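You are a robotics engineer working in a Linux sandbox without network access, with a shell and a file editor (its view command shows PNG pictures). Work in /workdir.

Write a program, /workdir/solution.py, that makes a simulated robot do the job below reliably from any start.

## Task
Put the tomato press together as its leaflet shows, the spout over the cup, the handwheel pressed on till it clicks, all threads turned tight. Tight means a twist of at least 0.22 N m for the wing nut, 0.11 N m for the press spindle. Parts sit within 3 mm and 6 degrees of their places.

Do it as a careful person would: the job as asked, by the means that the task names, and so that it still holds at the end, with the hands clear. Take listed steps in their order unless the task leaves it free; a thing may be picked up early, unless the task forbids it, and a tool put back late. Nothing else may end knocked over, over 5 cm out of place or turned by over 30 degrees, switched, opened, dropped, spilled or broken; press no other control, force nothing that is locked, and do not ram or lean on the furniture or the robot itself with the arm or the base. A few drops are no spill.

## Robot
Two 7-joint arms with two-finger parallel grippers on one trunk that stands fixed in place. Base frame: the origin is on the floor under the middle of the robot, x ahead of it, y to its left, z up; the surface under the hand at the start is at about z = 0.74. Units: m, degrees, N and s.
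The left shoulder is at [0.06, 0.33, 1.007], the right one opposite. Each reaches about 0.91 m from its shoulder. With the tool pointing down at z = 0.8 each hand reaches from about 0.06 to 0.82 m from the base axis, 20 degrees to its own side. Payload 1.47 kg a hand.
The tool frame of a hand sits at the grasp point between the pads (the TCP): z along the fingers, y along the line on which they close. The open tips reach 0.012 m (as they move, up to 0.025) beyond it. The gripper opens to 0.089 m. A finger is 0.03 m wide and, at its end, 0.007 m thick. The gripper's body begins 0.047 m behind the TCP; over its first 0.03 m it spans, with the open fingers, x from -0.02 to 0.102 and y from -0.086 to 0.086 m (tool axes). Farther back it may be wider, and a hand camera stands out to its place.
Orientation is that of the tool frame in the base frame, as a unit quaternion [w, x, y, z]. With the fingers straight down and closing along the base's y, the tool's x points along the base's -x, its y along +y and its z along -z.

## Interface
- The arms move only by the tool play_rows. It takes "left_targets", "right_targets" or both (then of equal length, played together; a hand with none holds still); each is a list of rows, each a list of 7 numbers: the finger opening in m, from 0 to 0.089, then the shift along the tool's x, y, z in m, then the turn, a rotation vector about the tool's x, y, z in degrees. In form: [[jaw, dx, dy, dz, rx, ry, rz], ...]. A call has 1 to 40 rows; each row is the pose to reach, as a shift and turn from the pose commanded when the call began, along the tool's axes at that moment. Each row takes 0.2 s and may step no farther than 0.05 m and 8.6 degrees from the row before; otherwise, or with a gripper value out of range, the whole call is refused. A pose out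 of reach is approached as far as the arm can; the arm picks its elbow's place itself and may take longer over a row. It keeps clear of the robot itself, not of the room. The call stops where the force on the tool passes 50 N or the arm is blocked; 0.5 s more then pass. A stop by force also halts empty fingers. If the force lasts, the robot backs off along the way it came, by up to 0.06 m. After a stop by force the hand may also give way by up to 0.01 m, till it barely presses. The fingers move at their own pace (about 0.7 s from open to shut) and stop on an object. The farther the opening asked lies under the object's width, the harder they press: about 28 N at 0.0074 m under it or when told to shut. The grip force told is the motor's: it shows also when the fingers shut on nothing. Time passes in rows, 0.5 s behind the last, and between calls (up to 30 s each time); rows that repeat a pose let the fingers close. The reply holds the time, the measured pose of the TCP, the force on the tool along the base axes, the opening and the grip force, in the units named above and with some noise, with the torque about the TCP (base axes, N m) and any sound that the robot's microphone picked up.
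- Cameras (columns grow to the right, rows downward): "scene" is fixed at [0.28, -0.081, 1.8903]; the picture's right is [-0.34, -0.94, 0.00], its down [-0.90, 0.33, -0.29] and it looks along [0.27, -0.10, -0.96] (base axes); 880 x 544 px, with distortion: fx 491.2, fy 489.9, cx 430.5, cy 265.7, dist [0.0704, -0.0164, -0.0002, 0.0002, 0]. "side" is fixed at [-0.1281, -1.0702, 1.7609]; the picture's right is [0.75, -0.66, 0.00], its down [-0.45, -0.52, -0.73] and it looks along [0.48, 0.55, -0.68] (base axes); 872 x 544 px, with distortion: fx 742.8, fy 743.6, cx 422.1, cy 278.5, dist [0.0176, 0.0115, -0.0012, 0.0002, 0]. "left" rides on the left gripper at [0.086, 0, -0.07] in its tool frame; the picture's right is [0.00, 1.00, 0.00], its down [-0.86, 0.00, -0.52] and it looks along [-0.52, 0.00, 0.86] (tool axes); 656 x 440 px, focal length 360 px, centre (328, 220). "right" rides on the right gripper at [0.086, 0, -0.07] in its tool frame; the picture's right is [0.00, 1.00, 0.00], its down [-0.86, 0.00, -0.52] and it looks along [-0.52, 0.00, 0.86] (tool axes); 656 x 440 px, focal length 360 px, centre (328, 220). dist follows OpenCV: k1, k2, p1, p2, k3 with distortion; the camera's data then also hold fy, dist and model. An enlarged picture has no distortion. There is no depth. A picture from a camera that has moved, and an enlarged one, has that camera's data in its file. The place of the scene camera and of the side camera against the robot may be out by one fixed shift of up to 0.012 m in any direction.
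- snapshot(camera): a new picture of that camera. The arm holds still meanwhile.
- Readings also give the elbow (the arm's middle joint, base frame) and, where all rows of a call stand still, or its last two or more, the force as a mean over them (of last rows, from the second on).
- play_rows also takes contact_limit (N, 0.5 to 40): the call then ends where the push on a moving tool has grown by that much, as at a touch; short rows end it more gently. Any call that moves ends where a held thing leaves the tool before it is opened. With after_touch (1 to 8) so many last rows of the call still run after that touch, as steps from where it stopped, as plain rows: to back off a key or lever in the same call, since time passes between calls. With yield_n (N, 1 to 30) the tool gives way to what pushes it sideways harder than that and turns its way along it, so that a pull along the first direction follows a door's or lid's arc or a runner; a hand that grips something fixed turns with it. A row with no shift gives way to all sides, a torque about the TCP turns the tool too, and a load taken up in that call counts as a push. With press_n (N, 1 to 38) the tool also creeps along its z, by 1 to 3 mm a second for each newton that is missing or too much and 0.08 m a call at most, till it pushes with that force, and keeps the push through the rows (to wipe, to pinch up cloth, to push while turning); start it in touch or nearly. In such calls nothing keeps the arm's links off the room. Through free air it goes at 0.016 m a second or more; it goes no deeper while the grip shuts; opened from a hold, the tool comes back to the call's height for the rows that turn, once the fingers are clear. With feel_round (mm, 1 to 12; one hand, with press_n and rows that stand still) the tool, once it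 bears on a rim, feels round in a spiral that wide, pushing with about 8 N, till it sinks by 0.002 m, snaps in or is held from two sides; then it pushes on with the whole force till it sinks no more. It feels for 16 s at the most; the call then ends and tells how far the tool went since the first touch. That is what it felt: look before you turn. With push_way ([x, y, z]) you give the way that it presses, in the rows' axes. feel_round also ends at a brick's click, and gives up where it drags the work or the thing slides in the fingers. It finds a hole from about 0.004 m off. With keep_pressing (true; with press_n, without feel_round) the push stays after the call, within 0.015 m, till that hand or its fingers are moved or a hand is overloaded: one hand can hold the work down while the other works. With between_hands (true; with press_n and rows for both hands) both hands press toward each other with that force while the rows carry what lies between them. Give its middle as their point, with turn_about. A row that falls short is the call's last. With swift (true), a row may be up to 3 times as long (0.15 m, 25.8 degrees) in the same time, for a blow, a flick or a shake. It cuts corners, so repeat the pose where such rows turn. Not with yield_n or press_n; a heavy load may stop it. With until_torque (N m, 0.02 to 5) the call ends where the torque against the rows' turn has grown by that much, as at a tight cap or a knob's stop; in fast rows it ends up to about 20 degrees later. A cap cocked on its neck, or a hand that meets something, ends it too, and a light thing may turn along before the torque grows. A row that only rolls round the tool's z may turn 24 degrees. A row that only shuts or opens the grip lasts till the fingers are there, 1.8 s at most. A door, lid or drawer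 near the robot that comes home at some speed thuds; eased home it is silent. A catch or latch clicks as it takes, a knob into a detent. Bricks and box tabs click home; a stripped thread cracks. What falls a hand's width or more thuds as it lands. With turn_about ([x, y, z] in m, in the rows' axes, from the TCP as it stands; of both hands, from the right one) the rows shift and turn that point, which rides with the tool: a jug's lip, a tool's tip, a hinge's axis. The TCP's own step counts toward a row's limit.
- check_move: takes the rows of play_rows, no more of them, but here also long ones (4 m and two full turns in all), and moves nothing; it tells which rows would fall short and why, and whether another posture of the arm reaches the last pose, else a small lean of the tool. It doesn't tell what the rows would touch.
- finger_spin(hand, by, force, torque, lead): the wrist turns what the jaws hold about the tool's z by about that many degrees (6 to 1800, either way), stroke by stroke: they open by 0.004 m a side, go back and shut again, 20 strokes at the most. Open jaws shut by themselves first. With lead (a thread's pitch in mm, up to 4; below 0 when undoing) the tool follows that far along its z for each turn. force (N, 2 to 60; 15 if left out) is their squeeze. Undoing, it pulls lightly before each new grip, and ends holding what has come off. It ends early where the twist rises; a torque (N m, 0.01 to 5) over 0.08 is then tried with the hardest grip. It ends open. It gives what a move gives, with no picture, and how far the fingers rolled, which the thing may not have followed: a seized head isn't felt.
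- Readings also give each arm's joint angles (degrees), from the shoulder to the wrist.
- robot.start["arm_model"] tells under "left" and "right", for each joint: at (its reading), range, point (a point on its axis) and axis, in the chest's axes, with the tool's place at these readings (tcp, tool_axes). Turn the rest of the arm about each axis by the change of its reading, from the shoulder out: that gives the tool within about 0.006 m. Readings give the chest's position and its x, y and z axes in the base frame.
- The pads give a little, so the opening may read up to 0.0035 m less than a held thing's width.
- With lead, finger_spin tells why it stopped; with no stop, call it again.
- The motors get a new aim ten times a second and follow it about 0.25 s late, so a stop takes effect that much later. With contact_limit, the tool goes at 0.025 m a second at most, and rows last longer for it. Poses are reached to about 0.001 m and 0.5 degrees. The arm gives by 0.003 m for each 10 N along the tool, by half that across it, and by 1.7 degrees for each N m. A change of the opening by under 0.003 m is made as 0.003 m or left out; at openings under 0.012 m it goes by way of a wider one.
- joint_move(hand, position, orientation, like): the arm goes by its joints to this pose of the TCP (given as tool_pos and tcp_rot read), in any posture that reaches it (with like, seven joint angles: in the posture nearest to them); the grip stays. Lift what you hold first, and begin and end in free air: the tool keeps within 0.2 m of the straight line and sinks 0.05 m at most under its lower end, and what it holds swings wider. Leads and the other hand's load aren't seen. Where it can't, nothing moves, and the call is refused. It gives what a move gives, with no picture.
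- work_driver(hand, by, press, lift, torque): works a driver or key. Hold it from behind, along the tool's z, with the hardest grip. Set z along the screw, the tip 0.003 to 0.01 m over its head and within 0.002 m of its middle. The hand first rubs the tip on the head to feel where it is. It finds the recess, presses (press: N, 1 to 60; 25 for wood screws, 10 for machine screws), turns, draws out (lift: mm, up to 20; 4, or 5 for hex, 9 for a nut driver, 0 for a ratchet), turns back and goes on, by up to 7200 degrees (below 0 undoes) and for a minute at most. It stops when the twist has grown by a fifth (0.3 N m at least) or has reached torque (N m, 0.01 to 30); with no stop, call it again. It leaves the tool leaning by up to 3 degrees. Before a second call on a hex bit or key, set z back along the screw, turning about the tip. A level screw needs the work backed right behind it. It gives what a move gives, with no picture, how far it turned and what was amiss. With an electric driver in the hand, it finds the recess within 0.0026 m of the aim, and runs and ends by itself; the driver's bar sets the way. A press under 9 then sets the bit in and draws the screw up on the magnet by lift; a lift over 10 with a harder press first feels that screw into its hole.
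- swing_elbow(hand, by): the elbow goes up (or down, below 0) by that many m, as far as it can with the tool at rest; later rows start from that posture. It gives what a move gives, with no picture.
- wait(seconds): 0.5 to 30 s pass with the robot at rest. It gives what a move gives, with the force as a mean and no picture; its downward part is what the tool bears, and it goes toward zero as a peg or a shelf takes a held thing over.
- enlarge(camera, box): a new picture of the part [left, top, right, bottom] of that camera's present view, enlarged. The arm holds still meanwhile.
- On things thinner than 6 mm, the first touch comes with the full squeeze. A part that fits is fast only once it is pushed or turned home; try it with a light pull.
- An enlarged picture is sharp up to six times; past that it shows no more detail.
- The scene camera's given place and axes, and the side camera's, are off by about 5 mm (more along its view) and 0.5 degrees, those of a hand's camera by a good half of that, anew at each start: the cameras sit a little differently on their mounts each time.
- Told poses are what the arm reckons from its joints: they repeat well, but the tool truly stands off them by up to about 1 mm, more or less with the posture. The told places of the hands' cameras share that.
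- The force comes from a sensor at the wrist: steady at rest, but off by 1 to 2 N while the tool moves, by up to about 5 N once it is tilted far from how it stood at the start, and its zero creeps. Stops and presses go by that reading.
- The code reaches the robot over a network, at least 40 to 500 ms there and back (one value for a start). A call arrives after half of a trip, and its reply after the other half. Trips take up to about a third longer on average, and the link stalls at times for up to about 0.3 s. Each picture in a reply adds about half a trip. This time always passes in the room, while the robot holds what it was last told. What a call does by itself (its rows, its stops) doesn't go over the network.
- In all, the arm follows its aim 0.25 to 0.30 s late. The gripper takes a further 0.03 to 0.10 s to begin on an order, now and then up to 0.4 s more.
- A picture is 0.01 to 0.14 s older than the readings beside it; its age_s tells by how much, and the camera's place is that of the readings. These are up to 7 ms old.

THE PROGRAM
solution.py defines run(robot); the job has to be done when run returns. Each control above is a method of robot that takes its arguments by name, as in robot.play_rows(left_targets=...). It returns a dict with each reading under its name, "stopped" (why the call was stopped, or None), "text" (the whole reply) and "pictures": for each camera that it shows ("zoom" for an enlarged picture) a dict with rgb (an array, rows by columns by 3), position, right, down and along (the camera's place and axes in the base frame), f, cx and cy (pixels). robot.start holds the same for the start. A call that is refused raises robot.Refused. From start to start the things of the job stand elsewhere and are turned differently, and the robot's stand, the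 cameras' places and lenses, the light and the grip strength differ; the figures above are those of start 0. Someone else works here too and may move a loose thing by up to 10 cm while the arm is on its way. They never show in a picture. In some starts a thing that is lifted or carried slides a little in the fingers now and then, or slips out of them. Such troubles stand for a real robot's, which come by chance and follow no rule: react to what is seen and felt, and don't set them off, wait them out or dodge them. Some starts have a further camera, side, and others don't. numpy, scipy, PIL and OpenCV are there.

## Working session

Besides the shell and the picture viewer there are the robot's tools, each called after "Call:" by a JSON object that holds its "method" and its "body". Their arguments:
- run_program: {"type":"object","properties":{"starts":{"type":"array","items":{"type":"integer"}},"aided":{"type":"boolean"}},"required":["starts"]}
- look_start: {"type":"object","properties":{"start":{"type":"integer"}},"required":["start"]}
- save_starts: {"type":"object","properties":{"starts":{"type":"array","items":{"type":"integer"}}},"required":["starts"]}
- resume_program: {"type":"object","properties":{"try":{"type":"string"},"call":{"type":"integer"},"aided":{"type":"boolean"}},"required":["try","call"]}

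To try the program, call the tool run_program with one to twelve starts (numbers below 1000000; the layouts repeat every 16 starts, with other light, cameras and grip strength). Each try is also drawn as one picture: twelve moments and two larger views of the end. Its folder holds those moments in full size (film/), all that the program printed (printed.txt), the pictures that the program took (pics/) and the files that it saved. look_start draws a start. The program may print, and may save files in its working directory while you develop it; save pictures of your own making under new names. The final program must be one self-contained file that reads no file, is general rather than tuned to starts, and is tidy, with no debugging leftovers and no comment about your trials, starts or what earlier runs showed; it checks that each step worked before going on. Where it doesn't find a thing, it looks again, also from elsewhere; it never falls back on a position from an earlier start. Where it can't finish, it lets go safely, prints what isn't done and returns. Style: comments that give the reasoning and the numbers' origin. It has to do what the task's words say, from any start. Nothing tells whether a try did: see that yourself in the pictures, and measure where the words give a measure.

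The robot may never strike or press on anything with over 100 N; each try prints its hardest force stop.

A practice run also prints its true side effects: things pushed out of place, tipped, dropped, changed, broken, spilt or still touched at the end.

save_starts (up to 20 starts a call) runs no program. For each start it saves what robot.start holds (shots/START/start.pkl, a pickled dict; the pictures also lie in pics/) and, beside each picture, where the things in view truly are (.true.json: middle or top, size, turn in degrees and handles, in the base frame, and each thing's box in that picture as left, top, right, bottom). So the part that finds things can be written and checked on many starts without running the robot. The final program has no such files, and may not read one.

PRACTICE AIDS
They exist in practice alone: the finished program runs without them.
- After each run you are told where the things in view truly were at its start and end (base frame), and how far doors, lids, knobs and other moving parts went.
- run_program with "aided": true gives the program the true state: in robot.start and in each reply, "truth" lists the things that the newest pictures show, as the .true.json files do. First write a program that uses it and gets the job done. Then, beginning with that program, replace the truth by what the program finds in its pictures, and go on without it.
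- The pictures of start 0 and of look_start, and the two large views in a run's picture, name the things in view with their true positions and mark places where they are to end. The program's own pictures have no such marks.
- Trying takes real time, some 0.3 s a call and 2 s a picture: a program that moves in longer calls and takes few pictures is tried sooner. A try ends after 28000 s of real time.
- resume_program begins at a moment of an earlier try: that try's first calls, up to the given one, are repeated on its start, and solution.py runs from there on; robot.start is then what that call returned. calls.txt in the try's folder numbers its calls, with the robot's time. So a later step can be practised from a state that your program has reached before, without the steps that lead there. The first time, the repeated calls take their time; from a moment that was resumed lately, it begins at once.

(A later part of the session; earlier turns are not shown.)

View /workdir/pics/ends.png

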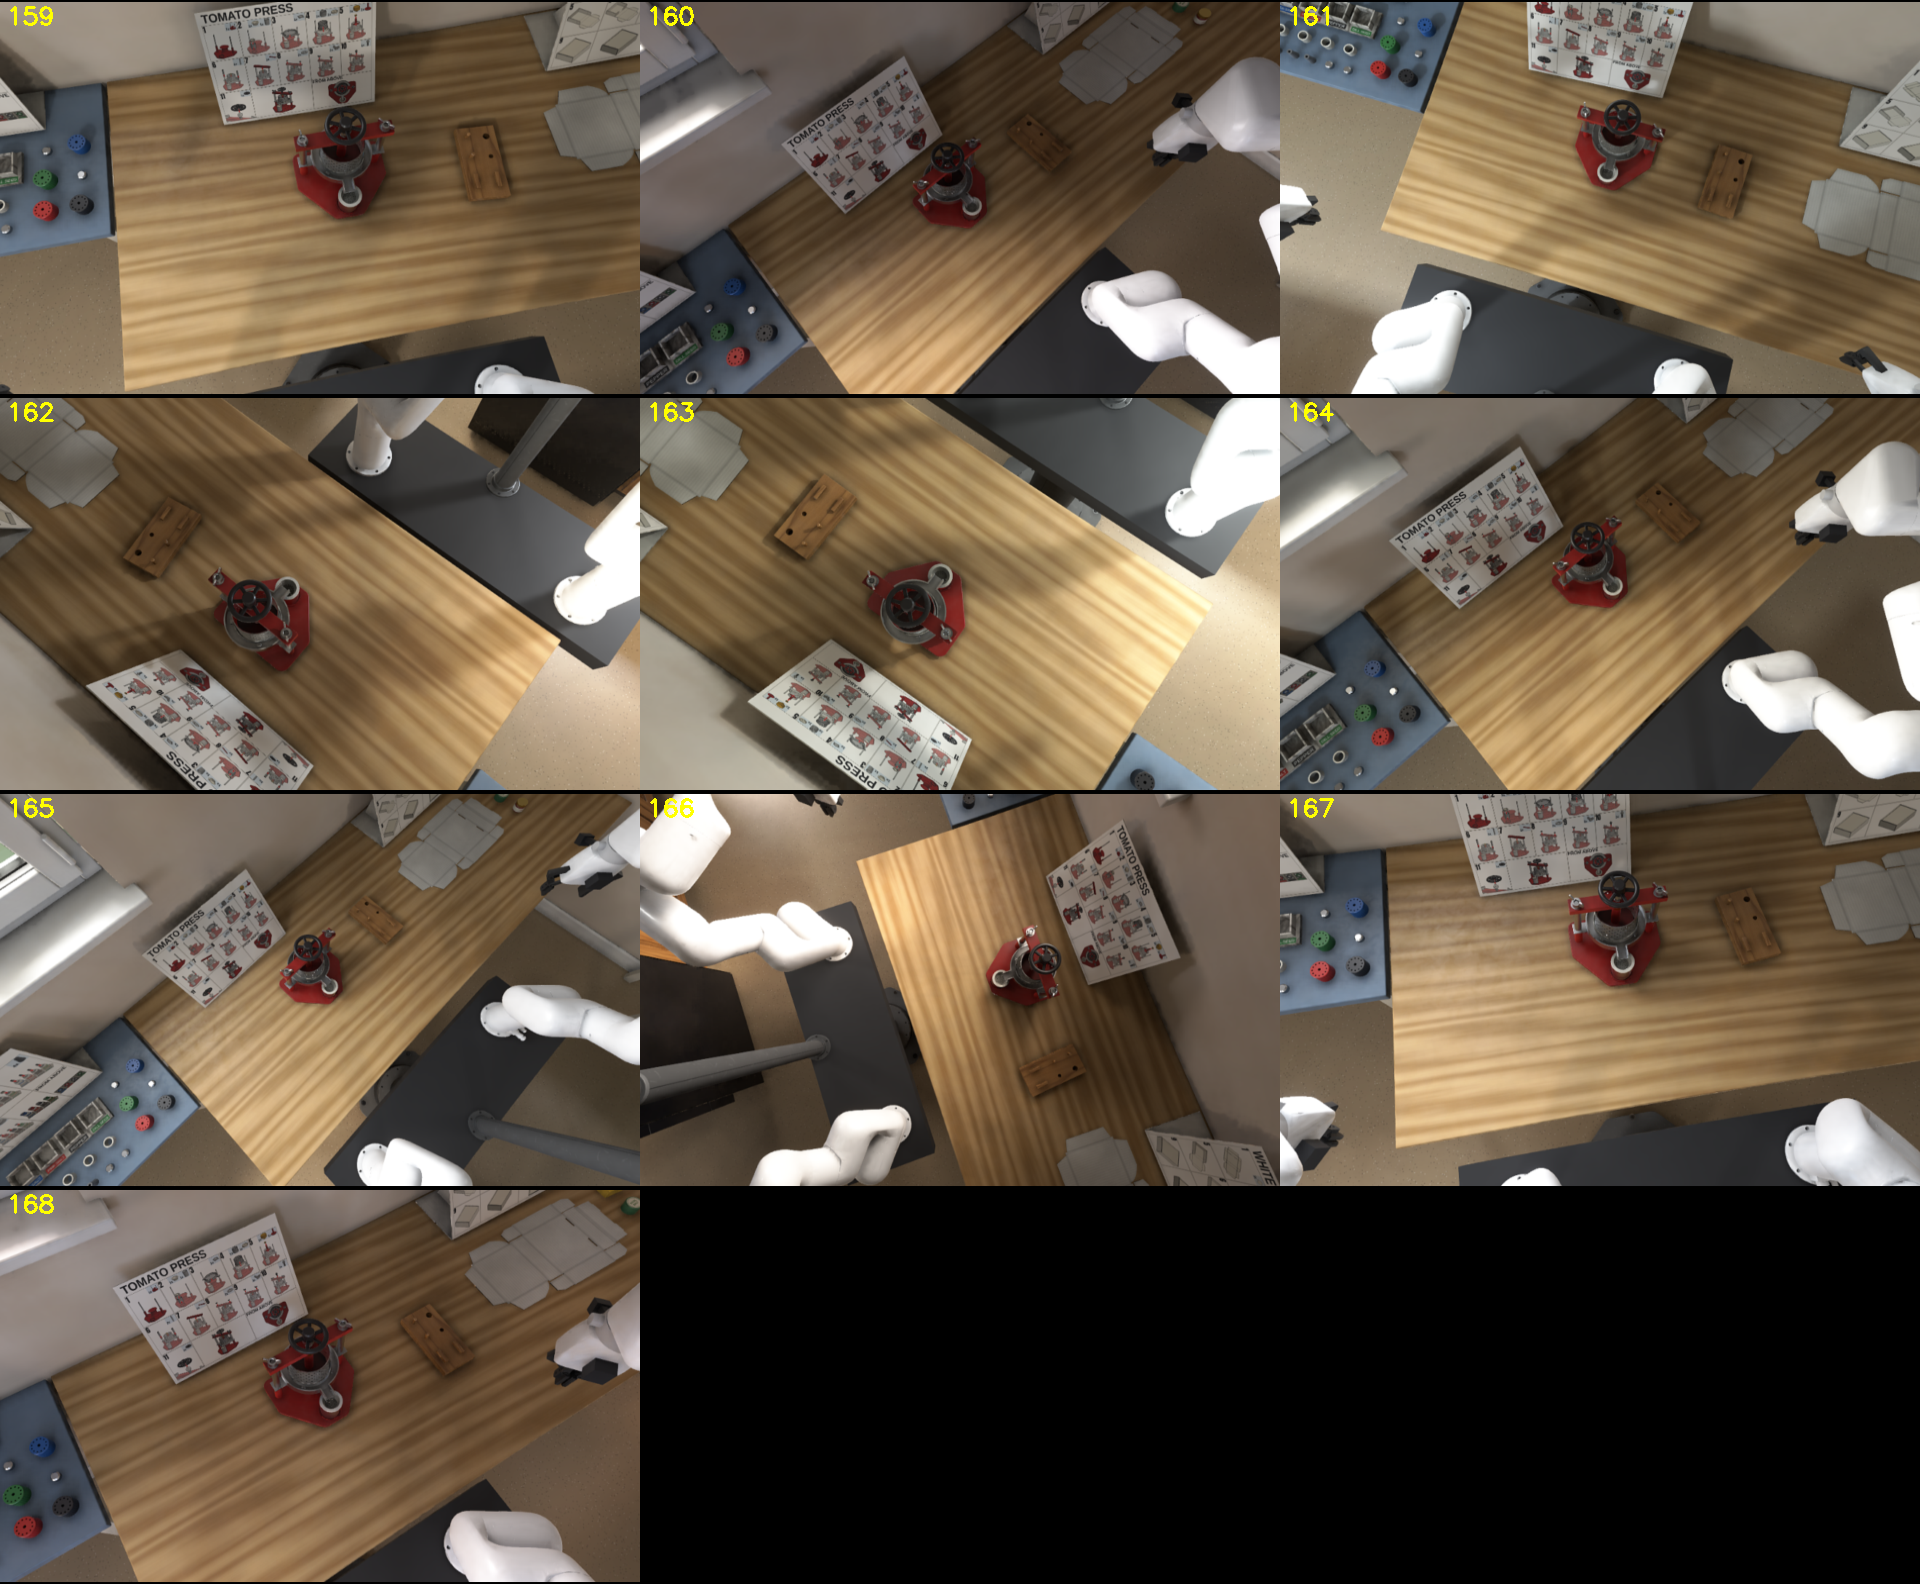

